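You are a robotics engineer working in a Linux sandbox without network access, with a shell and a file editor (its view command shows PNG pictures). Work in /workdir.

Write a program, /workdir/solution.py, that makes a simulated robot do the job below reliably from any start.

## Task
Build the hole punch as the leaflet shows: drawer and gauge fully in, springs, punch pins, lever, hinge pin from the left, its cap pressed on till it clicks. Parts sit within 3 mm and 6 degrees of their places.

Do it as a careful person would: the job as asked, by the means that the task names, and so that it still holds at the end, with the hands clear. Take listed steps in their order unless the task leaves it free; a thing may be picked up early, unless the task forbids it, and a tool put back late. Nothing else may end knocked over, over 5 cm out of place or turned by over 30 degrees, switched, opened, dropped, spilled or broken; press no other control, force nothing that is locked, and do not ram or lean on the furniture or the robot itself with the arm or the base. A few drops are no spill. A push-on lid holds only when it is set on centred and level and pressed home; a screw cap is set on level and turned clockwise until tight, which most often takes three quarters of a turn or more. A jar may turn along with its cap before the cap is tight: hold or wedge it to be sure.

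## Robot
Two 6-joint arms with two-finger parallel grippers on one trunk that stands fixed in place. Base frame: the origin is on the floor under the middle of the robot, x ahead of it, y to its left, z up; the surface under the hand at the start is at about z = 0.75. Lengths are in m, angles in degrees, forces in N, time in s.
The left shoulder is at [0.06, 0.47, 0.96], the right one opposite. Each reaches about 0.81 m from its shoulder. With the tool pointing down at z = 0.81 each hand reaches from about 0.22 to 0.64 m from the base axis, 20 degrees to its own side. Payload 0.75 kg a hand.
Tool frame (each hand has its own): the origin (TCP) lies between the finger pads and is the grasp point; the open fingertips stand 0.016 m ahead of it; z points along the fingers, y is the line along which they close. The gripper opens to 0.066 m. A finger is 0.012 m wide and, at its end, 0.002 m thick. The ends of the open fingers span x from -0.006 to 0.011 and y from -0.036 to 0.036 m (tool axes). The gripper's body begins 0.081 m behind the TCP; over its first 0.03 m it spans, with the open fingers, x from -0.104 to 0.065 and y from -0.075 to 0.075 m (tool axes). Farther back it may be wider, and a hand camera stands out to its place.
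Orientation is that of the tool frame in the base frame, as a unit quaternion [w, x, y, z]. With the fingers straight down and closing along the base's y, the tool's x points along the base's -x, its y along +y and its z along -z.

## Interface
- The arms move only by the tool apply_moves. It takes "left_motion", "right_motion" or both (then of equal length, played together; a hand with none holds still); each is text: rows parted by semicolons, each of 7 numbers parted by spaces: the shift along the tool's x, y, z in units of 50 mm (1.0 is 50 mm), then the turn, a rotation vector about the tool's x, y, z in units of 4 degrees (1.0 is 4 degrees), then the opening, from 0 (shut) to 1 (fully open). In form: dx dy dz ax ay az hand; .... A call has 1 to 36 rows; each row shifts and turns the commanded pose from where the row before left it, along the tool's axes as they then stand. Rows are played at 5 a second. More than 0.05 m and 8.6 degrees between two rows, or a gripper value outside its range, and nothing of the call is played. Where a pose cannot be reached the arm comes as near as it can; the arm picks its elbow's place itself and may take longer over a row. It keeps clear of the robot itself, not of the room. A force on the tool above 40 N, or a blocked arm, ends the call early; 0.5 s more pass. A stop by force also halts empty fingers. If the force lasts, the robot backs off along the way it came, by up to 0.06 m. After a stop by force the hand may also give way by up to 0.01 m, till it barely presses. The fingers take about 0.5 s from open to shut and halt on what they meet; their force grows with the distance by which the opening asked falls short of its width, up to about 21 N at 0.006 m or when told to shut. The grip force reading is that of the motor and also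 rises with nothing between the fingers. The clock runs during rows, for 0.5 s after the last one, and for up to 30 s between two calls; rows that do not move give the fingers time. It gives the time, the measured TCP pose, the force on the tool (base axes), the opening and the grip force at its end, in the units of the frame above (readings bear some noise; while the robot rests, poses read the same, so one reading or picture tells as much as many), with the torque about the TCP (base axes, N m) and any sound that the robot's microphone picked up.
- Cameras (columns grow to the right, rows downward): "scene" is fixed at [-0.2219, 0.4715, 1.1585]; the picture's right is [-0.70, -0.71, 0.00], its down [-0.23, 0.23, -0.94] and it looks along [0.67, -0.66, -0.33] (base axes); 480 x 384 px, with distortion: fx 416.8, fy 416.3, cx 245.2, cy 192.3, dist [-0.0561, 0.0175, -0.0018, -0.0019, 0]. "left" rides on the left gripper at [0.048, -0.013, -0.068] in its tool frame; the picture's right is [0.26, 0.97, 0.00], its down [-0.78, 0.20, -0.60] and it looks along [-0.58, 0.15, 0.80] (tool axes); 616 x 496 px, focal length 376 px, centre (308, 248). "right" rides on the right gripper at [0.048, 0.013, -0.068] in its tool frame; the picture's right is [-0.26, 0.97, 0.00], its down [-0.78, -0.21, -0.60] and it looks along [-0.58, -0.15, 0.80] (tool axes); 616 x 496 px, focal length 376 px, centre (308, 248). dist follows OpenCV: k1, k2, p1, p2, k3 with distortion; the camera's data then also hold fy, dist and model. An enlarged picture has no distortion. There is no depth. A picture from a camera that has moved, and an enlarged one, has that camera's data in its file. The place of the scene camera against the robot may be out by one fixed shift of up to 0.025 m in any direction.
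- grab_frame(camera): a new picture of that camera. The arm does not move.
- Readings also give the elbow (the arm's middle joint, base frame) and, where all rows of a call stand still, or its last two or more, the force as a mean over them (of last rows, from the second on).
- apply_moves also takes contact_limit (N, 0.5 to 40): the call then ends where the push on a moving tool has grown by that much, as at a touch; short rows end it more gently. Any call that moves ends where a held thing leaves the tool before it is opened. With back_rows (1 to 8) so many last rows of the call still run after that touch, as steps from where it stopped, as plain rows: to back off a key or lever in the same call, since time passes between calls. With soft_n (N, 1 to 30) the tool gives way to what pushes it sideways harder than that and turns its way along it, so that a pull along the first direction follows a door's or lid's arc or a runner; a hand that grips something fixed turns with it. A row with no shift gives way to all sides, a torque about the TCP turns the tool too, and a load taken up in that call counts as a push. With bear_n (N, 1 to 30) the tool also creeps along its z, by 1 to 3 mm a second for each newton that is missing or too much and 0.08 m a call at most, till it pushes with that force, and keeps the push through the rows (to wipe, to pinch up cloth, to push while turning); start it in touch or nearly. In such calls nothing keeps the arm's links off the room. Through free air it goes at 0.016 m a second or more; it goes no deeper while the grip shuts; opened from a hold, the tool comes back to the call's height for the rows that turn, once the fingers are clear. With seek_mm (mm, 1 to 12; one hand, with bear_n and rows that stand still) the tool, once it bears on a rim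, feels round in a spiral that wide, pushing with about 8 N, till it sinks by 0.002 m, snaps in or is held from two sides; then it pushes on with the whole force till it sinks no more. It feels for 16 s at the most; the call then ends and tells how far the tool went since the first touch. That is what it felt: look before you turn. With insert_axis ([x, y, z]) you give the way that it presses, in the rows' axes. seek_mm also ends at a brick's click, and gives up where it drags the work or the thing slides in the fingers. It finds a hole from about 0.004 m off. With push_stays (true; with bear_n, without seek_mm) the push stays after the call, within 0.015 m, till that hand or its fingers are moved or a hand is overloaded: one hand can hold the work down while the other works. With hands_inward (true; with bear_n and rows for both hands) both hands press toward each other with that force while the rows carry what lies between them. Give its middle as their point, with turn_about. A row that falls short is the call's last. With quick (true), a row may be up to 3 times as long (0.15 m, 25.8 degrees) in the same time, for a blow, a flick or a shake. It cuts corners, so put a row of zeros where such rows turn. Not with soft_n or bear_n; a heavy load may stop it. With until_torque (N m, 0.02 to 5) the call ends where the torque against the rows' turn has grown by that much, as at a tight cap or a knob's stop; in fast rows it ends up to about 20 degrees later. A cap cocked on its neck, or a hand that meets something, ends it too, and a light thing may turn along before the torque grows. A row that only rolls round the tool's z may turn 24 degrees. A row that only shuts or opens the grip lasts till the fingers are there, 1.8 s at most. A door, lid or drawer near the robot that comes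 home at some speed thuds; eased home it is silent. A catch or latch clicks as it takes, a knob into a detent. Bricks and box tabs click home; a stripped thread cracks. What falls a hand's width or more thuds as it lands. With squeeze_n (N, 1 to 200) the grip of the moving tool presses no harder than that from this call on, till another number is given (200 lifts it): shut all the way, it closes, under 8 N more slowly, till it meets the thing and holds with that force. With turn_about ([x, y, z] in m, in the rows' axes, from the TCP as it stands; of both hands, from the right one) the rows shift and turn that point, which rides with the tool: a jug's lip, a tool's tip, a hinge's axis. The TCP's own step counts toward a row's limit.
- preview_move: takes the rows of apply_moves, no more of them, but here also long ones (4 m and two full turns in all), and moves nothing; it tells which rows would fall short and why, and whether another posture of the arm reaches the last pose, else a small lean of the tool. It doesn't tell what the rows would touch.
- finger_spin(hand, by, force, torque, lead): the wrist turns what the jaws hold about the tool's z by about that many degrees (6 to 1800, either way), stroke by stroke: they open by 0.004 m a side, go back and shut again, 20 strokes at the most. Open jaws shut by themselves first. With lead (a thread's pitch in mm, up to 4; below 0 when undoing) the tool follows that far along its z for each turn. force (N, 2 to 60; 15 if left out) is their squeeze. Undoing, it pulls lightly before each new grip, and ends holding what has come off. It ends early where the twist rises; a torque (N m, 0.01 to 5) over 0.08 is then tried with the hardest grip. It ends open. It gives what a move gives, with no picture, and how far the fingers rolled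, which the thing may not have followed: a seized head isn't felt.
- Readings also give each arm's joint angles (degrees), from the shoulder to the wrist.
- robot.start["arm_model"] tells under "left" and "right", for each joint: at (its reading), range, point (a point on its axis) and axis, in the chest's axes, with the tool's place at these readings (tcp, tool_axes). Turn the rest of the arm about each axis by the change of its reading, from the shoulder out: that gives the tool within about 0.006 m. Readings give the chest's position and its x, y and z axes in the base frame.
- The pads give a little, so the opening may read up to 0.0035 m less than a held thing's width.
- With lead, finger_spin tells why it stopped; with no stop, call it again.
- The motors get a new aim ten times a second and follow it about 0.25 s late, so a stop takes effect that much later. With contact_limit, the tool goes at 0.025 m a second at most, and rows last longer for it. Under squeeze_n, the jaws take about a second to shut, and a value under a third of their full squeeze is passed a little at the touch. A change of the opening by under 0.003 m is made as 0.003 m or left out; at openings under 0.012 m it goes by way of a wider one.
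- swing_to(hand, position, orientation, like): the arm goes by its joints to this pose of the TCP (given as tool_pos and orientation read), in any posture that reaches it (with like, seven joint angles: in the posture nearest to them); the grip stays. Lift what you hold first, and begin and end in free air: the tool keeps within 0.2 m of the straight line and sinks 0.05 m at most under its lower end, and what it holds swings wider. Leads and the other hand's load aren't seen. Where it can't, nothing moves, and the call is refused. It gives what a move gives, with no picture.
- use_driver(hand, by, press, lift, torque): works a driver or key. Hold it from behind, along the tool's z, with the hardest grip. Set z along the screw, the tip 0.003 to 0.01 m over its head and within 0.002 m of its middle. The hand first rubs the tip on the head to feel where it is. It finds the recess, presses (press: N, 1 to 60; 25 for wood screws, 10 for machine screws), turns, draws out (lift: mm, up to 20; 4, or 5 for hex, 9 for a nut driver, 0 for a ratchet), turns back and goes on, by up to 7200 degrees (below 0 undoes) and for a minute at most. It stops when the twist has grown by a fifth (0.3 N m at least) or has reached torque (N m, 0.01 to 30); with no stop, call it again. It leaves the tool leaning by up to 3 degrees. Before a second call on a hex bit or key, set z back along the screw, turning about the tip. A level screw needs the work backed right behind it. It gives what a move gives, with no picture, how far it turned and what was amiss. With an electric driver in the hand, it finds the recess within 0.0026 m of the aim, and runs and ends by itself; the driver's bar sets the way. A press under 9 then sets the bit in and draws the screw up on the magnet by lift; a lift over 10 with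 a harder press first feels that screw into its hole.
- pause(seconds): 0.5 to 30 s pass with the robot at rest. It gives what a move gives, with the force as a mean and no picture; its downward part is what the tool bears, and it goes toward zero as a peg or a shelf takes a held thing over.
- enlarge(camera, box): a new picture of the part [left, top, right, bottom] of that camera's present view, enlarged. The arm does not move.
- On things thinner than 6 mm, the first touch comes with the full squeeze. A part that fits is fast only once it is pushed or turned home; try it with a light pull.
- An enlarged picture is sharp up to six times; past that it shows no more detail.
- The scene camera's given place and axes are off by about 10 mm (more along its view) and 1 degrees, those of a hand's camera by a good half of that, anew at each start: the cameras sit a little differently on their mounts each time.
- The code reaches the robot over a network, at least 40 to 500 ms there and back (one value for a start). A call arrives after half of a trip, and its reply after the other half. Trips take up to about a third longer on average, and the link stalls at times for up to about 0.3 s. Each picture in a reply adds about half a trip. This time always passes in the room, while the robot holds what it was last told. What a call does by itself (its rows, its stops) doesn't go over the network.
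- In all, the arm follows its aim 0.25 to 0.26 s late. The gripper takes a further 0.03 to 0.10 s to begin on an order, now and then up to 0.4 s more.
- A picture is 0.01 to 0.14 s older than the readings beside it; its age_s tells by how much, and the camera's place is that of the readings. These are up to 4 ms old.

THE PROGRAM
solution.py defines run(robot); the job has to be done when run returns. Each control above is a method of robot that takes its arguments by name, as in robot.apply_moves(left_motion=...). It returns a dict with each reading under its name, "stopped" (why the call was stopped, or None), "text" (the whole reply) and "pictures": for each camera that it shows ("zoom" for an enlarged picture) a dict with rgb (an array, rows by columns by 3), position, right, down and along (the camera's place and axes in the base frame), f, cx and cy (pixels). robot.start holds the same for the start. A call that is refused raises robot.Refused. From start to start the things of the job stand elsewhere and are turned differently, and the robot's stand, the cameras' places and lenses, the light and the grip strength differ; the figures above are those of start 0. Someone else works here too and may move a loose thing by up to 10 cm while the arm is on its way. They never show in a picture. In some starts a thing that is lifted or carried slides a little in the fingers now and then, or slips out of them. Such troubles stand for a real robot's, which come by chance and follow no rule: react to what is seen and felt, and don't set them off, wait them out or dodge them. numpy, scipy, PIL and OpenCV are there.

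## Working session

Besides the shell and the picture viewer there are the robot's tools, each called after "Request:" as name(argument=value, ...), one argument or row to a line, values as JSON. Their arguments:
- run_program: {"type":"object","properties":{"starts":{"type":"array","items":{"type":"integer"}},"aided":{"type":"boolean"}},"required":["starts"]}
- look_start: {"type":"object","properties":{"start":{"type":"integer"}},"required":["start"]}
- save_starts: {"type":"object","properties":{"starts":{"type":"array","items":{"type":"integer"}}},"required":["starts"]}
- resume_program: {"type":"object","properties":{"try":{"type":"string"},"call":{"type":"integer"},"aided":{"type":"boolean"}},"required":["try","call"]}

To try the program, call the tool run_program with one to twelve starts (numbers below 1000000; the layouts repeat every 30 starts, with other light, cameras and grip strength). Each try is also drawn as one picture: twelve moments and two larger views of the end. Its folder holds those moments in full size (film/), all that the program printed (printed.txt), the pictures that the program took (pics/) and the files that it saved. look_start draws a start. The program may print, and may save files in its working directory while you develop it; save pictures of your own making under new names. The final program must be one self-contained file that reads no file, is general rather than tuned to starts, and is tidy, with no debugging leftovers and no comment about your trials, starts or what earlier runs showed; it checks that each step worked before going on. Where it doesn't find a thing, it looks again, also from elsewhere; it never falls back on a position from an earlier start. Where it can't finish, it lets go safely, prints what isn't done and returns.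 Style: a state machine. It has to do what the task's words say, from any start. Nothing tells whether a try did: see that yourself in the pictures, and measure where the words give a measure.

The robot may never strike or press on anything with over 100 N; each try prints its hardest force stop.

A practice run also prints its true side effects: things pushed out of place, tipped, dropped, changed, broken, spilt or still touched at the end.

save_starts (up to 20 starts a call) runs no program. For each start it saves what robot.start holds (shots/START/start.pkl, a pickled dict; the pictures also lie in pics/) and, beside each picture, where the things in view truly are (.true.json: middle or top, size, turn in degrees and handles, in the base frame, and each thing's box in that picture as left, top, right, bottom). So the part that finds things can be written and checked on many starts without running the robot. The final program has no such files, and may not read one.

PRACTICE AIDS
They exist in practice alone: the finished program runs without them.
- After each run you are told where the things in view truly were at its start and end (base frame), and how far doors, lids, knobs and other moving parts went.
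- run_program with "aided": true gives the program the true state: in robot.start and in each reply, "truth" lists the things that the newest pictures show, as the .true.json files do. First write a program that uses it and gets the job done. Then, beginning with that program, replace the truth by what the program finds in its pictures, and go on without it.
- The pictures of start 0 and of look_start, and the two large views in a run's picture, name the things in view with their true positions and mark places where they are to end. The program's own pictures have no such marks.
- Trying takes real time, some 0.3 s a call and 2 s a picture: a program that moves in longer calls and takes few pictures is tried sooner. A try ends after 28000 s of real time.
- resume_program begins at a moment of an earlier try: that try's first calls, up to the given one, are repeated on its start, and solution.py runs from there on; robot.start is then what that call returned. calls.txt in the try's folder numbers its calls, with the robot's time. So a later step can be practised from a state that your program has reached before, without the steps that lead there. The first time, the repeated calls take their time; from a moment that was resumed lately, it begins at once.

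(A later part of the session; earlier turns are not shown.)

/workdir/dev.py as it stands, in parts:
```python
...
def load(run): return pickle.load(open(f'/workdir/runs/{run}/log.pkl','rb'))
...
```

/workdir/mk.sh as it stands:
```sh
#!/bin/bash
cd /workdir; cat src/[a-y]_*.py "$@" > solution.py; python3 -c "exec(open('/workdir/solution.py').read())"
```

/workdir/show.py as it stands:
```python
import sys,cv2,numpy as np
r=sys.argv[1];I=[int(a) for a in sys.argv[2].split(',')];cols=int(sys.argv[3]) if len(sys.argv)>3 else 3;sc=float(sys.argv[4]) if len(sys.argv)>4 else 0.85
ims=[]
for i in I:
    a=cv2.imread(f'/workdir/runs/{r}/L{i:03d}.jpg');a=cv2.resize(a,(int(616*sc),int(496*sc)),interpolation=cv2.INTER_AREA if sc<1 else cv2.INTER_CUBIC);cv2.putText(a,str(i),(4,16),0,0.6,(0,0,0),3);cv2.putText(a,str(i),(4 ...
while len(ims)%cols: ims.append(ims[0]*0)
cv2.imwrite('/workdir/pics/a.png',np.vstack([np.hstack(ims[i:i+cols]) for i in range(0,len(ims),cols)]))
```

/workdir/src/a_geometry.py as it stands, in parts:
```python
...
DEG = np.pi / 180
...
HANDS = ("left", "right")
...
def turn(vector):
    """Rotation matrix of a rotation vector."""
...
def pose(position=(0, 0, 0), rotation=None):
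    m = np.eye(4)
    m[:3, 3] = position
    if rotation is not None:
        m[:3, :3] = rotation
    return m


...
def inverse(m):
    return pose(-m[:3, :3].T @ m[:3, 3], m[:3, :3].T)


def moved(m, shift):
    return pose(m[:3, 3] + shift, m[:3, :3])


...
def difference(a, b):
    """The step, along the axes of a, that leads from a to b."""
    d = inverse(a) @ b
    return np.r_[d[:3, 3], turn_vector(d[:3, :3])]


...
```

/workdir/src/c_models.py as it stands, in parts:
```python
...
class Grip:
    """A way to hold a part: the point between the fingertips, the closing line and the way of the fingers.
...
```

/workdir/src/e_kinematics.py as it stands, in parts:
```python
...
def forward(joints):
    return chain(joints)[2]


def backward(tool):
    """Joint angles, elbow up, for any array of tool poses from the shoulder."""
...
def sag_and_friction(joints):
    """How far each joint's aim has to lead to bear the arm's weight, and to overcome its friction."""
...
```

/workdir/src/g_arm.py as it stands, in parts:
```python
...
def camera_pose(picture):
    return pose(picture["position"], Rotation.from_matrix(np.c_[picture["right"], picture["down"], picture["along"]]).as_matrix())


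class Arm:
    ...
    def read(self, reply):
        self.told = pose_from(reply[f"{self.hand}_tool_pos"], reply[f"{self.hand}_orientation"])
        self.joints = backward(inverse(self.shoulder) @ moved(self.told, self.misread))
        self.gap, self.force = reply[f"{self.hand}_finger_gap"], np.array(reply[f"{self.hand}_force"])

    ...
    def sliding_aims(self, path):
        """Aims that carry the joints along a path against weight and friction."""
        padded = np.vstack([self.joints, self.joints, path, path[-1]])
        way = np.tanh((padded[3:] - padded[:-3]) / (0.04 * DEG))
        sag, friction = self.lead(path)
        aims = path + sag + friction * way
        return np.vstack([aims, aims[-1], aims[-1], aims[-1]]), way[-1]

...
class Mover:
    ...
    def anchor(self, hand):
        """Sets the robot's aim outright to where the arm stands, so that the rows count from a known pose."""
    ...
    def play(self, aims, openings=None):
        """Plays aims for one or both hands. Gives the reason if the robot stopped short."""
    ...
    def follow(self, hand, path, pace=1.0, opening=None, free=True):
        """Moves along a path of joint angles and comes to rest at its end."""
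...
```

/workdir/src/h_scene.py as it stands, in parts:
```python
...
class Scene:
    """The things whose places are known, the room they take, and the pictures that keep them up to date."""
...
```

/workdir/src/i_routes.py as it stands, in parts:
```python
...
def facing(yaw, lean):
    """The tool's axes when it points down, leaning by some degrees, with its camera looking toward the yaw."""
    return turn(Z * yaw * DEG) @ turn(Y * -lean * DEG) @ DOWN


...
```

```bash
cd /workdir; cut -c1-175 runs/020_start0/out.txt | sed 's/ sd \[.*//' | head -170
```

```text
[57] ==== S04 insert drawer ('right', 12) cpu 0 t None
[58] watch left True [-141.15  123.7   206.16]
[59] L14 left z1.0 board:0.87/411(1.6,0.2d) base:0.81/490(0.2,0.0d)
[63] L15 left z1.0 board:0.90/312(0.2,0.1d) base:0.82/490(0.1,0.0d) drawer:0.81/79(1.3,0.7d)
[64] L16 left z5.0 board:0.99/47(0.1,0.0d) base:0.75/490(0.0,0.1d) drawer:0.81/323(1.2,1.5d)
[65] L17 right z1.0 board:0.66/84(0.6,0.3d) base:0.76/397(0.4,0.1d) drawer:0.88/272(0.1,0.0d)
[66] L18 right z2.0 board:0.55/19(0.0,0.0d) base:0.71/284(0.1,0.0d) drawer:0.83/330(0.0,0.1d)
[66]    look short 129.9 aside [ 0.39 -0.75] rot [-1.37 -0.53  0.46] F [ 2.   1.8 -2.2]
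[67]    slide_to 123.0 short 123.8 aside [-0.83  0.  ] rot [-0.26  0.21  0.03] F [-1.  -0.2 -1.6]
[68] L19 left z5.0 board:0.99/49(0.0,0.0d) base:0.78/490(0.3,0.0d) drawer:0.85/259(0.4,0.1d)
[69] L20 right z2.0 board:0.57/12!(0.0,0.0d) base:0.75/278(0.1,0.1d) drawer:0.83/330(0.0,0.0d)
[69]    look short 123.0 aside [-0.5   0.02] rot [-0.31  0.16 -0.  ] F [-1.  -0.2 -1.6]
[70]    wiggle 115.5 0.8 short 116.2 aside [-0.57  0.15] rot [-0.19 -0.   -0.  ] F [-2.  -1.5  1.3]
[71] L21 left z4.9 board:0.99/44(0.0,0.0d) base:0.78/490(0.4,0.2d) drawer:0.83/196(0.1,0.1d)
[72] L22 right z2.0 base:0.74/280(0.2,0.1d) drawer:0.86/244(0.1,0.0d)
[72]    look short 115.9 aside [-0.08  0.2 ] rot [-0.33  0.13 -0.37] F [-2.  -1.5  1.3]
[73]    slide_to 88.0 short 88.5 aside [0.1  0.23] rot [-0.13 -0.01  0.14] F [ 3.4  2.4 -1.4]
[74] L23 left z4.5 board:0.99/24(0.0,0.0d) base:0.79/490(0.1,0.0d) drawer:0.87/67(0.2,0.2d)
[75] L24 right z2.0 board:0.68/27(0.3,0.0d) base:0.79/436(0.6,0.3d) drawer:0.85/149(0.0,0.0d)
[75]    look short 87.5 aside [0.59 0.34] rot [-0.11 -0.29  0.  ] F [ 3.4  2.4 -1.4]
[77] ==== S05 check drawer ('right', 12) cpu 3 t 226.9
[78] L25 left z1.0 board:0.92/300(0.2,0.0d) base:0.81/490(0.2,0.0d) drawer:0.71/87(1.1,0.6d)
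[79] L26 left z3.8 board:0.97/76(0.0,0.0d) base:0.80/490(0.0,0.0d) drawer:0.76/316(6.6,5.0d)
[80] L27 right z1.0 board:0.93/315(0.3,0.1d) base:0.81/490(0.2,0.1d) drawer:0.93/133(1.9,4.5d)
[81] L28 right z1.0 board:0.93/323(0.1,0.0d) base:0.83/490(0.0,0.0d) drawer:0.93/133(0.3,0.5d)
[81] check drawer push [-82.57   0.32  -2.73] [ 0.38 -0.78 -0.45] base [-0.21 -0.25  0.15] [-0.03 -0.03 -0.41]
[81] ==== S06 push drawer ('right', 12) cpu 3 t 226.9
[81] watch left True [-139.36  123.55  207.12]
[82] L29 left z1.0 board:0.92/299(0.1,0.0d) base:0.82/490(0.0,0.0d)
[84] L30 right z1.0 board:0.91/123(1.6,0.3d)
[87]    slide_to -2.0 0.2 short 3.0 aside [2.19 2.23] rot [0.18 0.56 0.28] F [ 4.5 -0.5 -1.9]
[88] L31 left z1.0 board:0.92/300(0.1,0.0d) base:0.83/490(0.1,0.0d) drawer:0.57/28(1.9,0.0d)
[89] L32 left z4.7 board:0.99/47(0.0,0.0d) base:0.76/490(0.1,0.0d) drawer:0.62/131(0.1,0.1d)
[90] L33 right z1.0 board:0.81/276(1.1,0.2d) base:0.70/134(0.2,0.1d)
[91] L34 right z2.0 board:0.54/176(0.1,0.0d) base:0.62/88(0.0,0.0d)
[91]    look short 1.8 aside [2.35 1.86] rot [0.39 0.32 0.26] F [ 4.5 -0.5 -1.9]
[92]    slide_to -5.0 0.2 short 1.8 aside [1.88 2.4 ] rot [-0.02  0.55  0.56] F [-0.1 -2.5 -1. ]
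[93] L35 left z1.0 board:0.92/300(0.1,0.0d) base:0.83/490(0.1,0.0d) drawer:0.62/27(1.2,0.1d)
[94] L36 left z4.7 board:0.99/48(0.0,0.0d) base:0.77/490(0.1,0.0d) drawer:0.61/131(1.0,0.2d)
[95] L37 right z1.0 board:0.81/277(0.3,0.1d) base:0.74/130(0.2,0.1d)
[96] L38 right z2.0 board:0.52/177(0.1,0.0d) base:0.64/88(0.0,0.0d)
[96]    look short 1.9 aside [1.86 2.35] rot [0.03 0.44 0.55] F [-0.1 -2.5 -1. ]
[97]    slide_to -9.0 0.2 short 0.5 aside [6.73 3.25] rot [0.54 0.62 1.26] F [ 2.  -4.7 -1.9]
[98] L39 left z1.0 board:0.92/292(0.1,0.0d) base:0.83/490(1.1,0.2d) drawer:0.66/27(0.8,0.1d)
[99] L40 left z4.7 board:0.99/47(0.1,0.0d) base:0.76/490(0.2,0.1d) drawer:0.62/131(1.3,0.2d)
[100] L41 right z1.0 board:0.80/259(0.1,0.1d) base:0.71/150(0.1,0.1d) drawer:0.39/11!(0.0,0.0d)
[101] L42 right z1.9 board:0.54/174(0.1,0.0d) base:0.69/94(0.0,0.0d) drawer:0.56/19(0.6,0.1d)
[101]    look short 1.6 aside [6.42 3.17] rot [0.77 0.67 1.42] F [ 2.  -4.7 -1.9]
[102]    slide_to 13.6 0.3 short 13.4 aside [ 0.28 -0.21] rot [-0.04  0.13  0.01] F [ 2.4  2.1 -2.5]
[102] pushed drawer right 32 [-1.44 -0.07 -0.39] [ 0.08 -0.03 -0.  ] base [-0.11  1.26  0.13] [-0.04 -0.03 -0.15]
[102] ==== S07 choose drawer ('right', 32) cpu 6 t 257.7
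[102] ==== S08 pick gauge ('left', 20) cpu 6 t 257.7
[104] L43 left z1.0 board:0.92/207(0.8,0.3d) base:0.78/429(0.5,0.2d) gauge:0.73/52(0.4,0.1d)
[105] L44 left z1.0 board:0.91/218(0.1,0.0d) base:0.77/442(0.2,0.0d) gauge:0.68/50(0.1,0.1d)
[107] L45 left z1.0 board:0.93/197(0.2,0.1d) base:0.73/374(0.1,0.0d) gauge:0.82/88(0.6,0.2d)
[113] L46 left z1.0 board:0.94/84(0.4,0.1d) base:0.77/142(0.1,0.0d) gauge:0.65/133(0.5,0.8d)
[113] picked gauge left 20 gap 9.9 slip [-0.93 -0.25 -0.04  0.59  0.29  0.5 ]
[113] ==== S09 insert gauge ('left', 20) cpu 7 t 279.7
[114] watch right True [  -4.11 -138.96  176.88]
[115] L47 right z1.0 board:0.97/207(0.3,0.1d) base:0.82/459(0.4,0.1d)
[117] L48 right z1.0 board:0.97/196(0.1,0.0d) base:0.81/456(0.0,0.0d) gauge:0.89/35(1.1,0.5d)
[118] L49 right z5.0 board:0.99/39(0.1,0.0d) base:0.87/205(0.1,0.0d) gauge:0.85/112(2.6,0.6d)
[119] L50 left z1.0 board:0.85/135(2.0,0.4d) base:0.68/108(0.3,0.1d) gauge:0.89/131(0.3,0.4d)
[120] L51 left z1.9 board:0.55/32(0.1,0.0d) base:0.79/54(0.2,0.0d) gauge:0.79/133(0.2,0.5d)
[120]    look short 111.3 aside [-0.43  1.94] rot [-0.03 -0.93  0.55] F [ 2.5 -4.1 -0.9]
[121]    slide_to 103.0 short 103.7 aside [-0.2   1.48] rot [0.16 0.41 0.12] F [-4.6  6.4  0.3]
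[122] L52 right z5.0 board:0.99/46(0.0,0.0d) base:0.87/209(0.0,0.1d) gauge:0.88/80(0.9,0.2d)
[123] L53 left z1.9 board:0.62/88(0.6,0.1d) base:0.65/48(0.4,0.1d) gauge:0.79/131(0.1,0.2d)
[123]    look short 102.6 aside [-0.15  0.98] rot [0.08 0.24 0.15] F [-4.6  6.4  0.3]
[124]    wiggle 95.5 0.8 short 96.3 aside [-0.66 -1.39] rot [ 0.37  0.41 -0.08] F [-0.8  1.  -5.4]
[125] L54 right z4.9 board:0.99/54(0.2,0.0d) base:0.86/220(0.3,0.1d) gauge:0.88/48(0.5,0.1d)
[126] L55 left z1.9 board:0.62/115(0.3,0.1d) base:0.82/50(0.3,0.1d) gauge:0.87/114(0.0,0.2d)
[126]    look short 96.6 aside [-0.48 -1.47] rot [0.37 0.44 0.15] F [-0.8  1.  -5.4]
[127]    slide_to 77.0 short 77.5 aside [ 0.28 -1.63] rot [ 0.04  0.5  -0.12] F [ 2.2 -1.5 -2.7]
[128] L56 right z4.5 board:0.99/71(0.1,0.0d) base:0.84/269(0.2,0.2d) gauge:0.99/13!(0.0,0.0d)
[129] L57 left z1.9 board:0.69/99(0.0,0.0d) base:0.84/80(0.9,0.2d) gauge:0.90/98(0.0,0.0d)
[129]    look short 76.6 aside [ 0.01 -2.19] rot [-0.01  0.27 -0.24] F [ 2.2 -1.5 -2.7]
[131] ==== S10 check gauge ('left', 20) cpu 8 t 312.6
[132] L58 left z1.0 board:0.91/290(0.9,0.2d) base:0.81/359(0.2,0.1d) gauge:0.99/55(0.8,0.9d)
[133] L59 left z1.0 board:0.91/299(0.0,0.1d) base:0.80/372(0.0,0.0d) gauge:0.99/56(0.0,0.1d)
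[134] L60 right z1.0 board:0.98/196(0.0,0.0d) base:0.82/454(0.3,0.0d) gauge:0.81/38(0.4,0.9d)
[135] L61 right z3.2 board:0.94/93(0.2,0.0d) base:0.78/431(0.0,0.0d) gauge:0.82/115(0.2,1.1d)
[135] check gauge push [-76.25   0.36  -3.34] [ 0.15 -0.86 -0.15] base [-0.37  1.2   0.14] [-0.03 -0.01  0.15]
[135] ==== S11 push gauge ('left', 20) cpu 9 t 312.6
[135] watch right True [  -4.38 -138.62  178.05]
[136] L62 right z1.0 board:0.98/195(0.0,0.0d) base:0.82/453(0.1,0.0d)
[139] L63 left z1.0 board:0.99/42(0.8,0.1d)
[143]    slide_to -2.0 0.2 short -0.1 aside [ 0.35 -1.85] rot [ 0.24  0.26 -0.17] F [-1.7  3.3  1.2]
[144] L64 right z1.0 board:0.93/219(0.6,0.1d)
[145] L65 right z4.5 board:0.71/73(0.1,0.0d)
[146] L66 left z1.0 board:0.79/254(0.4,0.2d) base:0.85/105(0.7,0.2d)
[147] L67 left z1.7 board:0.64/207(0.1,0.0d) base:0.91/97(0.1,0.1d)
[147]    look short 0.6 aside [ 0.22 -1.43] rot [ 0.36  0.48 -0.13] F [-1.7  3.3  1.2]
[148]    slide_to 12.6 0.3 short 12.2 aside [ 0.85 -1.13] rot [-0.11  0.31  0.16] F [ 1.  -0.9 -3. ]
[148] pushed gauge left 32 [0. 0. 0.] [0. 0. 0.] base [0.13 0.64 0.13] [-0.04 -0.    0.29]
[148] ==== S12 choose gauge ('left', 32) cpu 10 t 341.7
[148] ==== S13 pick left spring ('left', 20) cpu 10 t 341.7
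[150] L68 left z1.0 board:0.93/237(0.7,0.2d) left spring:0.71/54(0.9,0.1d)
[151] L69 left z3.0 left spring:0.61/158(0.3,0.8d)
[153] L70 left z2.7 board:0.99/49(0.1,0.0d) left spring:0.60/163(0.4,0.2d)
[159] L71 left z2.4 board:0.84/88(0.7,0.1d) left spring:0.55/171(0.4,1.9d)
[159] picked left spring left 20 gap 11.7 slip [ 0.68 -0.48 -0.22 -0.82 -1.76  0.54]
[159] ==== S14 insert left spring ('left', 20) cpu 11 t 364.1
[160] watch right True [ 164.76 -151.79  181.37]
[161] L72 right z1.0 board:0.93/287(1.3,0.2d) base:0.83/445(0.7,0.2d)
[163] L73 right z1.0 board:0.94/266(0.2,0.0d) base:0.83/438(0.1,0.0d) left spring:0.87/12!(0.0,0.0d)
[164] L74 right z5.0 board:1.00/45(0.0,0.0d) base:0.75/490(0.1,0.1d) left spring:0.68/63(0.8,1.4d)
[165] L75 left z1.0 board:0.94/155(0.3,0.2d) base:0.79/490(0.6,0.1d) left spring:0.75/73(2.4,7.4d)
[166] L76 left z1.7 board:0.92/152(0.1,0.1d) base:0.78/427(0.1,0.1d) left spring:0.61/110(0.2,0.5d)
[166]    look short 13.7 aside [-2.3   1.82] rot [-0.02  9.22  0.06] F [-6.3  9.3 -1.7]
[167]    slide_to 6.7 short 5.9 aside [0.11 1.4 ] rot [0.29 0.49 0.15] F [ 5.  -5.3 -1.6]
[168] L77 right z5.0 board:1.00/25(0.0,0.0d) base:0.72/490(0.4,0.2d) left spring:0.68/68(2.0,4.2d)
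[169] L78 left z1.7 board:0.97/124(0.4,0.1d) base:0.79/426(0.3,0.1d) left spring:0.56/114(0.9,0.1d)
[169]    look short 7.3 aside [0.25 1.29] rot [-0.03 -3.64  0.6 ] F [ 5.  -5.3 -1.6]
[170]    wiggle 0.3 0.8 short 4.7 aside [1.31 2.97] rot [ 0.47 -0.26  0.1 ] F [-0.6  2.2  2.6]
[171] L79 right z5.0 board:1.00/23(0.0,0.0d) base:0.70/490(0.1,0.0d) left spring:0.67/69(0.3,0.2d)
[172] L80 left z1.7 board:0.97/131(0.1,0.1d) base:0.76/405(0.3,0.1d) left spring:0.69/96(1.7,2.9d)
[172]    look short 3.3 aside [0.63 2.58] rot [ 0.33 -3.28 -0.32] F [-0.6  2.2  2.6]
[173]    slide_to 6.7 short 6.1 aside [-0.85  0.72] rot [0.13 0.36 0.03] F [-0.7 -0.9  0.4]
[174] L81 right z5.0 board:1.00/27(0.0,0.0d) base:0.73/490(0.2,0.1d) left spring:0.63/65(0.7,0.9d)
[175] L82 left z1.7 board:0.92/151(0.2,0.0d) base:0.78/379(0.3,0.1d) left spring:0.63/113(0.0,1.2d)
[175]    look short 6.3 aside [-1.51  0.69] rot [-0.28  0.95 -1.61] F [-0.7 -0.9  0.4]
[176]    wiggle 0.3 1.3 short 3.5 aside [0.91 1.35] rot [ 0.2  -0.05  0.07] F [-6.  11.7  2.2]
[177] L83 right z5.0 board:1.00/25(0.0,0.0d) base:0.71/490(0.1,0.0d) left spring:0.71/47(0.2,0.2d)
[178] L84 left z1.7 board:0.95/141(0.2,0.1d) base:0.74/393(0.2,0.1d) left spring:0.71/90(0.0,0.3d)
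[178]    look short 3.3 aside [1.01 1.59] rot [-0.1  -0.22 -0.34] F [-6.  11.7  2.2]
[179]    slide_to 6.7 short 5.4 aside [-0.07  1.28] rot [-0.11  0.08  0.04] F [ 2.7 -4.5 -0.7]
[180] L85 right z5.0 board:1.00/26(0.0,0.0d) base:0.71/490(0.1,0.1d) left spring:0.62/68(0.4,0.1d)
[181] L86 left z1.7 board:0.94/142(0.3,0.0d) base:0.75/396(0.3,0.1d) left spring:0.60/113(0.0,0.3d)
[181]    look short 5.7 aside [-0.18  1.  ] rot [-0.2   0.01 -0.31] F [ 2.7 -4.5 -0.7]
[182]    wiggle 0.3 1.8 short 0.9 aside [-0.42 -0.44] rot [-0.06  0.07 -0.03] F [-6.2 12.1  1.6]
[183] L87 right z5.0 board:1.00/23(0.0,0.0d) base:0.69/490(0.1,0.0d) left spring:0.78/42(0.2,0.0d)
[184] L88 left z1.7 board:0.97/142(0.2,0.0d) base:0.78/327(0.3,0.1d) left spring:0.70/89(0.0,0.2d)
[184]    look short 0.9 aside [-0.41 -0.45] rot [-0.11  0.05 -0.19] F [-6.2 12.1  1.6]
[186] ==== S15 check left spring ('left', 20) cpu 17 t 426.9
[187] L89 left z1.0 board:0.95/242(0.4,0.1d) base:0.77/490(0.2,0.1d) left spring:0.67/54(0.8,0.5d)
[188] L90 left z2.9 board:0.99/82(0.0,0.0d) base:0.70/490(0.1,0.1d) left spring:0.64/150(0.3,2.2d)
[189] L91 right z1.0 board:0.94/270(0.1,0.0d) base:0.84/429(0.2,0.0d) left spring:0.72/24(0.2,0.2d)
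[190] L92 right z5.0 board:1.00/50(0.0,0.0d) base:0.69/490(0.0,0.0d) left spring:0.60/105(0.4,0.6d)
[190] check left spring choose [-0.88 -0.46  0.48] [-0.2   1.22 -1.23] base [-0.75  0.83  0.17] [-0.   -0.02  0.19]
[190] ==== S16 choose left spring ('left', 20) cpu 18 t 426.9
[190] ==== S17 pick right spring ('left', 20) cpu 18 t 426.9
[193] L93 left z1.0 board:0.98/322(0.5,0.3d) right spring:0.70/56(0.2,0.1d)
[194] L94 left z3.0 board:0.87/49(0.1,0.1d) right spring:0.60/191(0.3,0.9d)
[196] L95 left z2.7 board:0.93/66(0.4,0.1d) right spring:0.63/192(0.4,0.2d)
[203] L96 left z2.4 board:0.95/97(0.8,0.1d) right spring:0.71/175(1.1,1.0d)
[203] picked right spring left 20 gap 12.0 slip [ 0.19 -0.33 -0.96 -0.94 -0.63 -0.28]
[203] ==== S18 insert right spring ('left', 20) cpu 19 t 459.0
[204] watch right True [  39.45 -249.04  292.12]
[205] L97 right z1.0 board:0.96/378(0.9,0.2d) base:0.81/314(0.3,0.1d)
[207] L98 right z1.0 board:0.96/357(0.2,0.0d) base:0.81/233(0.1,0.0d) right spring:0.68/9!(0.0,0.0d)
[208] L99 right z5.0 board:0.97/13!(0.0,0.0d) base:0.77/490(0.4,0.0d) right spring:0.62/50(0.3,0.4d)
[209] L100 left z1.0 board:0.96/179(0.4,0.1d) base:0.75/441(0.6,0.1d) right spring:0.70/75(0.1,0.0d)
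[210] L101 left z1.7 board:0.92/139(0.1,0.1d) base:0.74/490(0.2,0.0d) right spring:0.73/122(0.1,0.2d)
[210]    look short 17.1 aside [-0.86  1.26] rot [-0.2   0.06  0.42] F [-6.4 11.5 -1.2]
[211]    slide_to 6.7 short 5.6 aside [0.06 1.93] rot [ 0.3   0.08 -0.1 ] F [ 10.6 -17.7  -0.7]
[212] L102 right z5.0 board:0.99/8!(0.0,0.0d) base:0.76/490(0.2,0.1d) right spring:0.68/51(0.3,0.1d)
[213] L103 left z1.7 board:0.92/81(0.3,0.1d) base:0.76/490(0.3,0.1d) right spring:0.75/122(0.0,0.1d)
[213]    look short 4.7 aside [-0.13  1.68] rot [0.21 0.13 0.07] F [ 10.6 -17.7  -0.7]
[214]    wiggle 0.3 0.8 short 5.3 aside [1.99 2.16] rot [ 0.12 -0.45 -0.19] F [-6.7 12.3  2.3]
[215] L104 right z5.0 board:0.99/25(0.1,0.1d) base:0.76/490(0.4,0.0d) right spring:0.64/53(0.5,0.1d)
[216] L105 left z1.7 board:0.95/71(0.2,0.1d) base:0.74/490(0.2,0.0d) right spring:0.73/122(0.0,0.1d)
[216]    look short 4.6 aside [1.82 2.44] rot [ 0.07 -0.41 -0.25] F [-6.7 12.3  2.3]
[217]    slide_to 6.7 short 6.1 aside [-0.18 -0.51] rot [-0.14  0.39  0.19] F [-4.2  7.3 -3.2]
[218] L106 right z5.0 board:0.99/13!(0.0,0.0d) base:0.76/490(0.3,0.0d) right spring:0.71/48(0.1,0.1d)
[219] L107 left z1.7 board:0.92/58(0.2,0.0d) base:0.76/490(0.4,0.1d) right spring:0.71/122(0.0,0.1d)
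[219]    look short 6.2 aside [-0.3  -1.04] rot [-0.15  0.39  0.08] F [-4.2  7.3 -3.2]
[220]    wiggle 0.3 1.3 short 5.1 aside [1.9  2.38] rot [ 0.26 -0.37 -0.02] F [-9.8 16.1  3.1]
[221] L108 right z5.0 board:0.99/23(0.0,0.0d) base:0.79/490(0.2,0.0d) right spring:0.59/52(0.4,0.2d)
[222] L109 left z1.7 board:0.93/79(0.2,0.1d) base:0.75/490(0.1,0.0d) right spring:0.73/122(0.0,0.1d)
```

```bash
cd /workdir; cat > /tmp/m.py <<'E'
exec(open('/workdir/dev.py').read())
L=load('014_start0');sh=pose([0.06,0.47,0.96]);mount=pose([0.0475,-0.0125,-0.068],turn(np.array([-31.15,-23.97,72.42])*DEG))
q0=None
for tag,o,p in L:
    T=camera_pose(p)@inverse(mount);q=backward(inverse(sh)@T)
    if q0 is None: q0=q;T0=T;print(q/DEG)
    print(tag,((q-q0)/DEG).round(2),(difference(T0,T)[:3]*1000).round(2),o['left_force'],o['left_torque'],o['time_s'])
E
python3 /tmp/m.py; python3 show.py 020_start0 32,36,40,77,83,104 3 0.85
```

```text
[-54.606  29.283  83.145  -5.933  49.782  17.051]
p [0. 0. 0. 0. 0. 0.] [0. 0. 0.] [-0.8, 0.7, 0.5] [0.0, 0.02, 0.0] 63.3
zero [-0.    0.   -0.   -0.    0.    0.01] [ 0.   -0.01  0.  ] [0.0, 1.3, 0.2] [-0.02, 0.01, 0.03] 64.8
zero [ 0.    0.   -0.01 -0.    0.01  0.01] [ 0.01 -0.01  0.01] [-0.4, -0.5, 0.6] [0.01, 0.03, 0.07] 66.1
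zero [-0.    0.01  0.   -0.01 -0.    0.02] [ 0.04 -0.02  0.1 ] [0.4, 0.9, 1.2] [0.01, -0.04, 0.01] 67.5
pm [-0.    0.01 -0.   -0.01  0.    0.02] [ 0.04 -0.02  0.11] [-0.4, 0.3, 0.3] [-0.01, 0.01, 0.04] 69.1
pm [ 0.    0.02 -0.01 -0.01  0.01  0.03] [ 0.05 -0.03  0.11] [-1.0, -0.9, 0.5] [0.02, -0.01, 0.0] 70.7
pm [-0.    0.02 -0.01 -0.01  0.01  0.03] [ 0.05 -0.03  0.11] [-1.1, 0.7, 0.1] [-0.01, 0.01, 0.01] 72.3
pm [-0.01  0.02  0.01 -0.01 -0.05  0.03] [-0.06 -0.06  0.2 ] [0.8, -1.8, 2.3] [0.12, 0.11, 0.02] 73.9
pm [-0.01  0.03  0.01 -0.01 -0.06  0.03] [-0.02 -0.06  0.3 ] [0.4, -1.1, 0.5] [-0.02, 0.01, 0.05] 75.5
pm [-0.    0.03  0.03 -0.02 -0.06  0.04] [ 0.12 -0.03  0.38] [0.8, -0.5, 0.2] [-0.01, -0.03, 0.01] 77.1
pm [-0.01  0.02  0.04 -0.01 -0.06  0.04] [ 0.16 -0.13  0.37] [0.1, 0.0, 0.0] [-0.04, -0.07, 0.05] 78.7
pm [-0.01  0.03  0.03 -0.02 -0.04  0.04] [ 0.18 -0.14  0.39] [-3.2, 4.2, 0.7] [-0.11, -0.08, 0.01] 80.3
pm [-0.02  0.03  0.01 -0.01 -0.03  0.03] [ 0.04 -0.18  0.31] [-2.8, 2.1, 0.2] [-0.09, -0.07, 0.04] 82.0
pm [-0.01  0.05 -0.03 -0.02 -0.02  0.04] [-0.09 -0.12  0.35] [-0.9, 3.5, 0.0] [-0.07, -0.05, 0.04] 83.5
pm2 [-0.02  0.05  0.02 -0.02 -0.12  0.04] [-0.09 -0.1   0.49] [-0.2, 0.9, 0.7] [-0.08, -0.09, 0.02] 85.2
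pm2 [-0.01  0.05  0.01 -0.02 -0.1   0.05] [-0.07 -0.11  0.5 ] [-0.6, 0.5, 0.4] [-0.06, -0.05, 0.05] 86.8
pm2 [-0.02  0.06  0.    0.   -0.08  0.04] [-0.05 -0.12  0.52] [0.2, -0.8, 0.0] [-0.04, -0.05, 0.04] 88.4
pm2 [-0.02  0.06  0.01 -0.   -0.    0.05] [ 0.25 -0.16  0.52] [-0.1, -1.0, -0.8] [-0.06, -0.06, 0.05] 90.0
pm2 [-0.02  0.05  0.06 -0.   -0.05  0.05] [ 0.44 -0.22  0.67] [-0.4, -0.4, -0.5] [-0.11, -0.04, 0.02] 91.5
pm2 [-0.02  0.05  0.06 -0.   -0.03  0.06] [ 0.45 -0.23  0.68] [0.9, -1.3, -0.7] [-0.06, -0.07, 0.05] 93.2
step [-0.06  0.04  0.08 -0.01 -0.02  0.01] [ 0.53 -0.66  0.68] [-2.2, 1.8, -0.1] [-0.05, -0.07, 0.07] 94.5
step [-0.01 -0.    0.12 -0.32  0.05  0.37] [ 0.68 -1.14  0.46] [-1.6, 0.7, -0.6] [-0.11, -0.11, 0.11] 96.1
step [ 0.   -0.    0.12 -0.34  0.12  0.42] [ 0.93 -1.12  0.46] [-4.3, 4.8, -1.4] [-0.06, -0.12, 0.09] 97.5
step [ 0.15  0.    0.11 -0.41  0.19  0.59] [ 1.39 -0.01  0.37] [-5.8, 6.8, -1.0] [-0.11, -0.08, 0.06] 98.9
step [ 0.27  0.06 -0.   -0.47  0.22  0.74] [1.09 1.09 0.3 ] [-4.2, 5.3, 0.7] [0.04, -0.01, 0.05] 100.3
step [ 0.43  0.04 -0.05 -0.54  0.26  0.92] [ 1.06  2.34 -0.17] [-5.2, 6.7, 0.1] [-0.03, -0.06, 0.08] 101.8
step [ 0.6   0.07 -0.05 -0.62  0.21  1.12] [1.32 3.73 0.02] [-5.8, 7.3, 0.0] [-0.07, -0.08, 0.11] 103.2
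step [ 0.61  0.08 -0.08 -0.63  0.28  1.15] [ 1.39  3.83 -0.06] [-7.8, 8.0, -0.1] [-0.08, -0.08, 0.07] 104.5
step [ 0.8   0.13 -0.25 -0.68  0.39  1.33] [ 1.16  5.44 -0.44] [-6.3, 7.3, -0.4] [-0.07, -0.12, 0.04] 105.9
step [ 0.83  0.26 -0.46 -0.69  0.37  1.36] [ 0.27  6.   -0.16] [-7.6, 8.5, -1.5] [-0.06, -0.09, 0.08] 107.3
step [ 1.04  0.25 -0.48 -0.78  0.42  1.61] [ 0.59  7.66 -0.49] [-7.6, 8.0, 0.2] [-0.07, -0.07, 0.11] 108.7
step [ 1.17  0.32 -0.61 -0.85  0.47  1.77] [ 0.31  8.74 -0.55] [-3.9, 4.7, 0.7] [-0.02, -0.03, 0.08] 110.2
step [ 1.26  0.29 -0.61 -0.88  0.49  1.87] [ 0.47  9.5  -0.83] [-5.3, 5.1, -0.8] [-0.05, -0.07, 0.1] 111.5
step [ 1.36  0.3  -0.66 -0.93  0.49  2.  ] [ 0.37 10.35 -0.96] [-5.7, 5.0, -0.9] [-0.09, -0.08, 0.08] 112.9
```

View /workdir/pics/a.png

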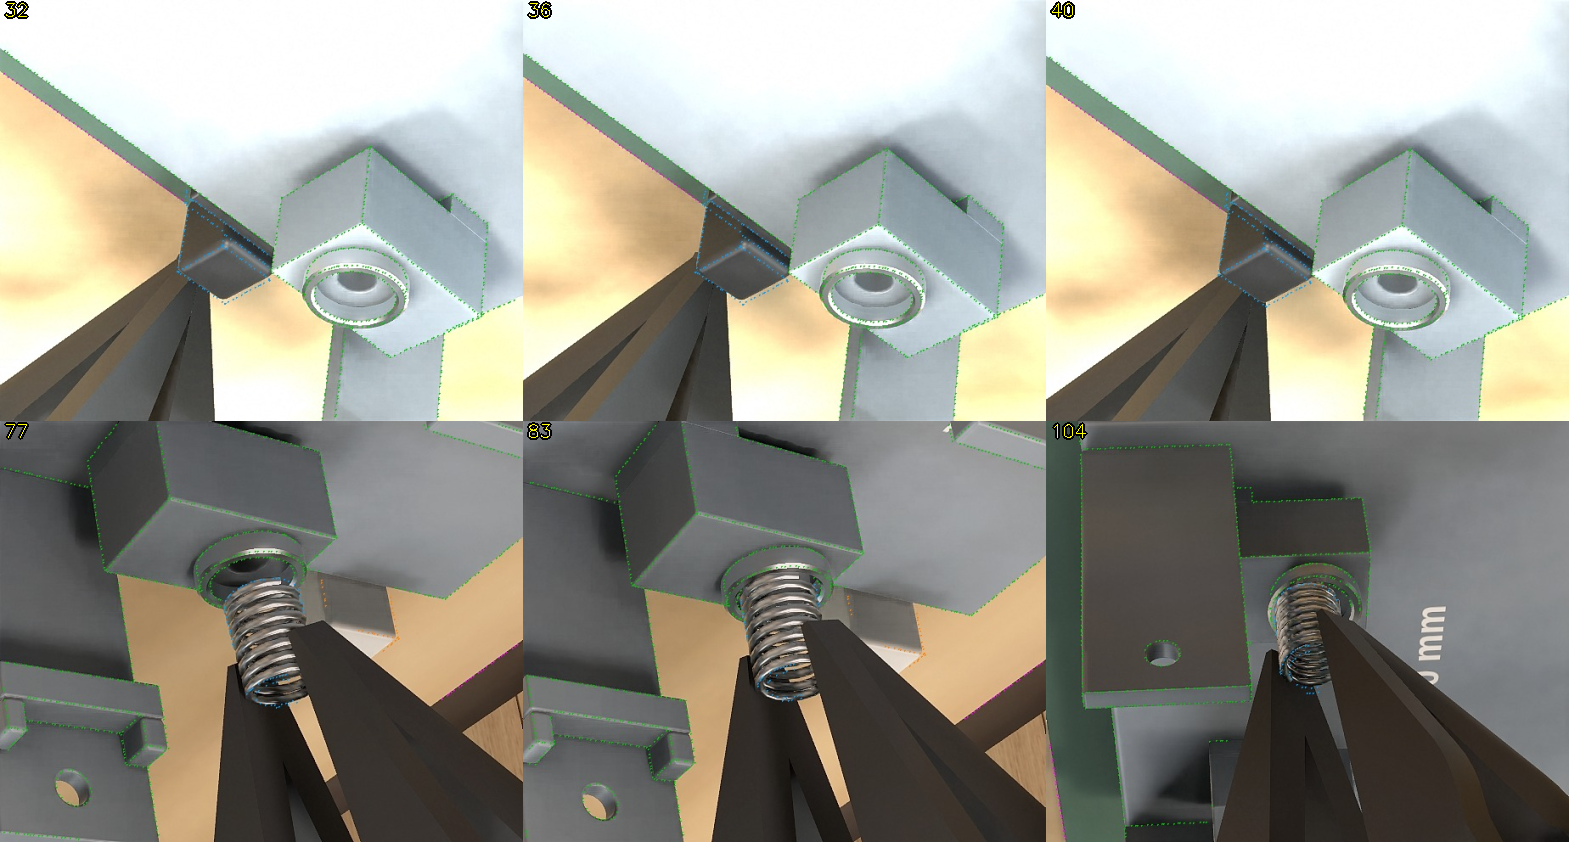

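```bash
cd /workdir; cat > e12.py <<'E'
import pickle
def run(robot):
    S=Scene(robot);M=S.mover;log=[];rng=np.random.default_rng(1)
    for h in HANDS: M.anchor(h)
    home={'left':pose([0.42,0.10,0.90],facing(-60,20)),'right':pose([0.38,-0.2,0.88],facing(90,20))}
    def J(h,T): return backward(inverse(M.arms[h].shoulder)@T)
    for h in HANDS: M.follow(h,[J(h,home[h])],0.8,0.02)
    for amp,per,n in((0,0,0),(1.3,2,14),(2.0,2,14),(3.0,2,14),(1.4,4,16),(2.0,4,16)):
        for k in range(7):
            aims={};goal={}
            for h in HANDS:
                a=M.arms[h];T=moved(home[h],rng.normal(size=3)*0.003);g=goal[h]=J(h,T)
                path=np.linspace(a.joints,g,4)[1:];s,_=a.sliding_aims(path);sag,fr=sag_and_friction(g)
                if amp:
                    i=np.arange(n);w=np.where((i//(per//2))%2,-1,1)*amp*np.minimum(1,(n-i)/(n*0.6))**0.7
                    aims[h]=np.vstack([s[:3],g+sag+w[:,None]*fr,g+sag])
                else: aims[h]=np.vstack([s,g+sag])
            M.play(aims)
            log.append((amp,per,{h:(goal[h],M.arms[h].joints.copy()) for h in HANDS}))
    pickle.dump(log,open('log.pkl','wb'))
E
./mk.sh e12.py; cat > an14.py <<'E'
exec(open('/workdir/dev.py').read())
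L=load(sys.argv[1])
for key in dict.fromkeys(l[:-1] for l in L):
    for h in HANDS:
        G=[l[-1][h] for l in L if l[:-1]==key];dq=np.array([q-g for g,q in G])/DEG;dp=np.array([(forward(q)@pose(Grip.PINCH))[:3,3]-(forward(g)@pose(Grip.PINCH))[:3,3] for g,q in G])*1000
        print(key,h[0],'mean',dp.mean(0).round(2),'sd',dp.std(0,ddof=1).round(2),'| q mean',dq.mean(0).round(2),'sd',dq.std(0,ddof=1).round(2))
E
grep -n "^\[[0-9]*\] L9[0-9]" runs/020_start0/out.txt | head -3 >/dev/null; python3 show.py 020_start0 60,72,97 3 0.85
```

```text
(no output)
```

Request:
run_program(
  starts=[0],
)

```text
start 0: the program crashed; ended at 89 s after 26 calls; force stops 0; side effects: none; picture: runs/021_start0/film.png
truly, at the start (base frame, m): chip drawer middle [0.339, -0.333, 0.771], turned 48.0 degrees; paper gauge middle [0.293, 0.213, 0.773], turned -90.0 degrees; return spring middle [0.492, 0.041, 0.771], turned 38.0 degrees; punch pin middle [0.492, -0.103, 0.783], turned -168.0 degrees; return spring middle [0.48, 0.125, 0.771], turned -90.0 degrees; punch pin middle [0.508, -0.177, 0.783], turned -115.0 degrees; punch lever middle [0.429, 0.225, 0.779], turned -90.0 degrees; hinge pin middle [0.434, -0.316, 0.774], turned 0.0 degrees; pin cap middle [0.49, -0.328, 0.774], turned -157.0 degrees; punch base middle [0.375, -0.05, 0.806], turned -90.0 degrees; punch parts board middle [0.395, -0.05, 0.765], turned -90.0 degrees; punch leaflet middle [0.663, -0.062, 0.883], turned -88.0 degrees; index card middle [0.66, 0.32, 0.751], turned -87.0 degrees
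truly, at the end (base frame, m): chip drawer middle [0.339, -0.333, 0.771], turned 48.0 degrees; paper gauge middle [0.293, 0.213, 0.773], turned -90.0 degrees; return spring middle [0.492, 0.041, 0.771], turned 38.0 degrees; punch pin middle [0.492, -0.103, 0.783], turned -168.0 degrees; return spring middle [0.48, 0.125, 0.771], turned -90.0 degrees; punch pin middle [0.508, -0.177, 0.783], turned -115.0 degrees; punch lever middle [0.429, 0.225, 0.779], turned -90.0 degrees; hinge pin middle [0.434, -0.316, 0.774], turned 0.0 degrees; pin cap middle [0.49, -0.328, 0.774], turned -157.0 degrees; punch base middle [0.375, -0.05, 0.806], turned -90.0 degrees; punch parts board middle [0.395, -0.05, 0.765], turned -90.0 degrees; punch leaflet middle [0.663, -0.062, 0.883], turned -88.0 degrees; index card middle [0.66, 0.32, 0.751], turned -87.0 degrees; rubber stamp middle [0.76, 0.33, 0.789], turned -85.0 degrees
Traceback (most recent call last):
  File "solution.py", line 1893, in run
    M.play(aims)
    ~~~~~~^^^^^^
  File "solution.py", line 1000, in play
    reply = self.take(self.robot.apply_moves(**motion))
                      ~~~~~~~~~~~~~~~~~~~~~~^^^^^^^^^^
Refused: row 5 steps farther than a row can; nothing moved
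```

View /workdir/pics/a.png

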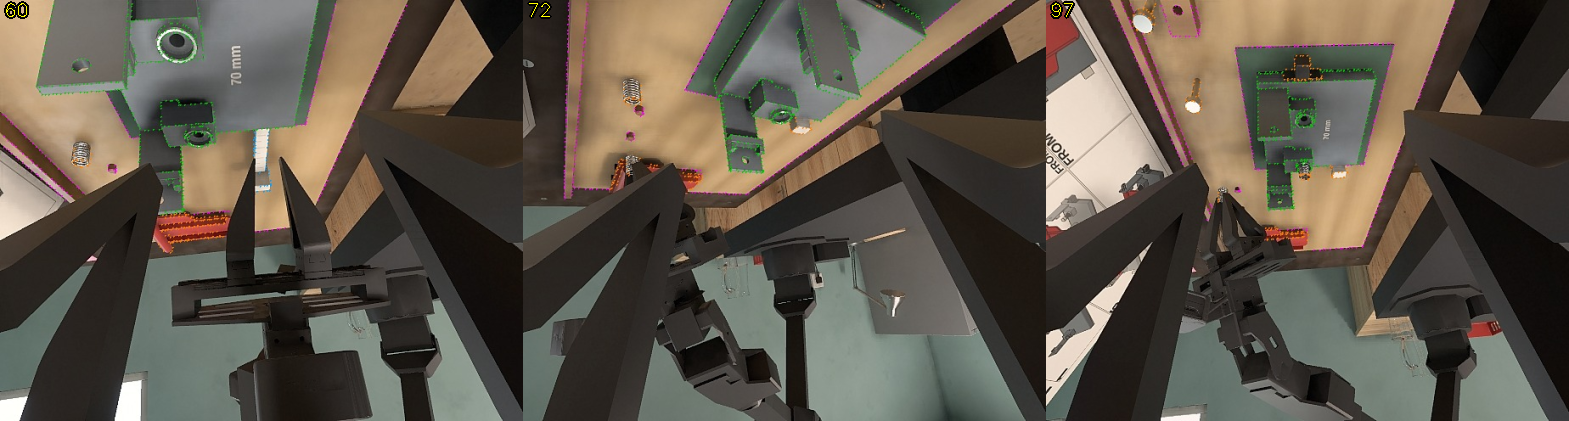

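```bash
cd /workdir; ls; wc -l src/*; cat mk.sh res.sh
```

```text
an10.py
an11.py
an12.py
an13.py
an14.py
an2.py
an3.py
an4.py
an5.py
an6.py
an7.py
an8.py
an9.py
ba0.py
cams0.pkl
cams6.pkl
dev.py
e1.py
e10.py
e11.py
e12.py
e2.py
e3.py
e4.py
e5.py
e6.py
e7.py
e8.py
e9.py
f1.py
f10.py
f2.py
f3.py
f4.py
f5.py
f6.py
f7.py
f8.py
f9.py
fit1.pkl
fit2.pkl
fit3.pkl
fit4.pkl
lib0.py
lib1.py
mk.sh
mont.py
p1.py
pics
pm.py
pm2.py
res.sh
runs
s1.py
s2.py
s3.py
shots
show.py
solution.py
src
start0
t_a.py
t_job.py
t_survey.py
tab.py
tab.txt
tab2.py
v1.py
v2.py
views.py
z_debug.py
  123 src/a_geometry.py
  156 src/b_shape.py
  186 src/c_models.py
  251 src/d_vision.py
   68 src/e_kinematics.py
   99 src/f_belief.py
  160 src/g_arm.py
  182 src/h_scene.py
  129 src/i_routes.py
  128 src/j_finder.py
   97 src/k_plans.py
  205 src/l_handling.py
   91 src/m_job.py
 1875 total
#!/bin/bash
cd /workdir; cat src/[a-y]_*.py "$@" > solution.py; python3 -c "exec(open('/workdir/solution.py').read())"
#!/bin/bash
# res.sh RUN K [extra files]: build a solution that resumes from state K of RUN
cd /workdir; r=$1; k=$2; shift 2; ./mk.sh z_debug.py "$@"
python3 - <<P
import base64,zlib
open('solution.py','a').write("\nRESUME=%r\n"%base64.b64encode(zlib.compress(open('runs/$r/S$k.pkl','rb').read())))
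P
grep "==== S$k" runs/$r/out.txt
```

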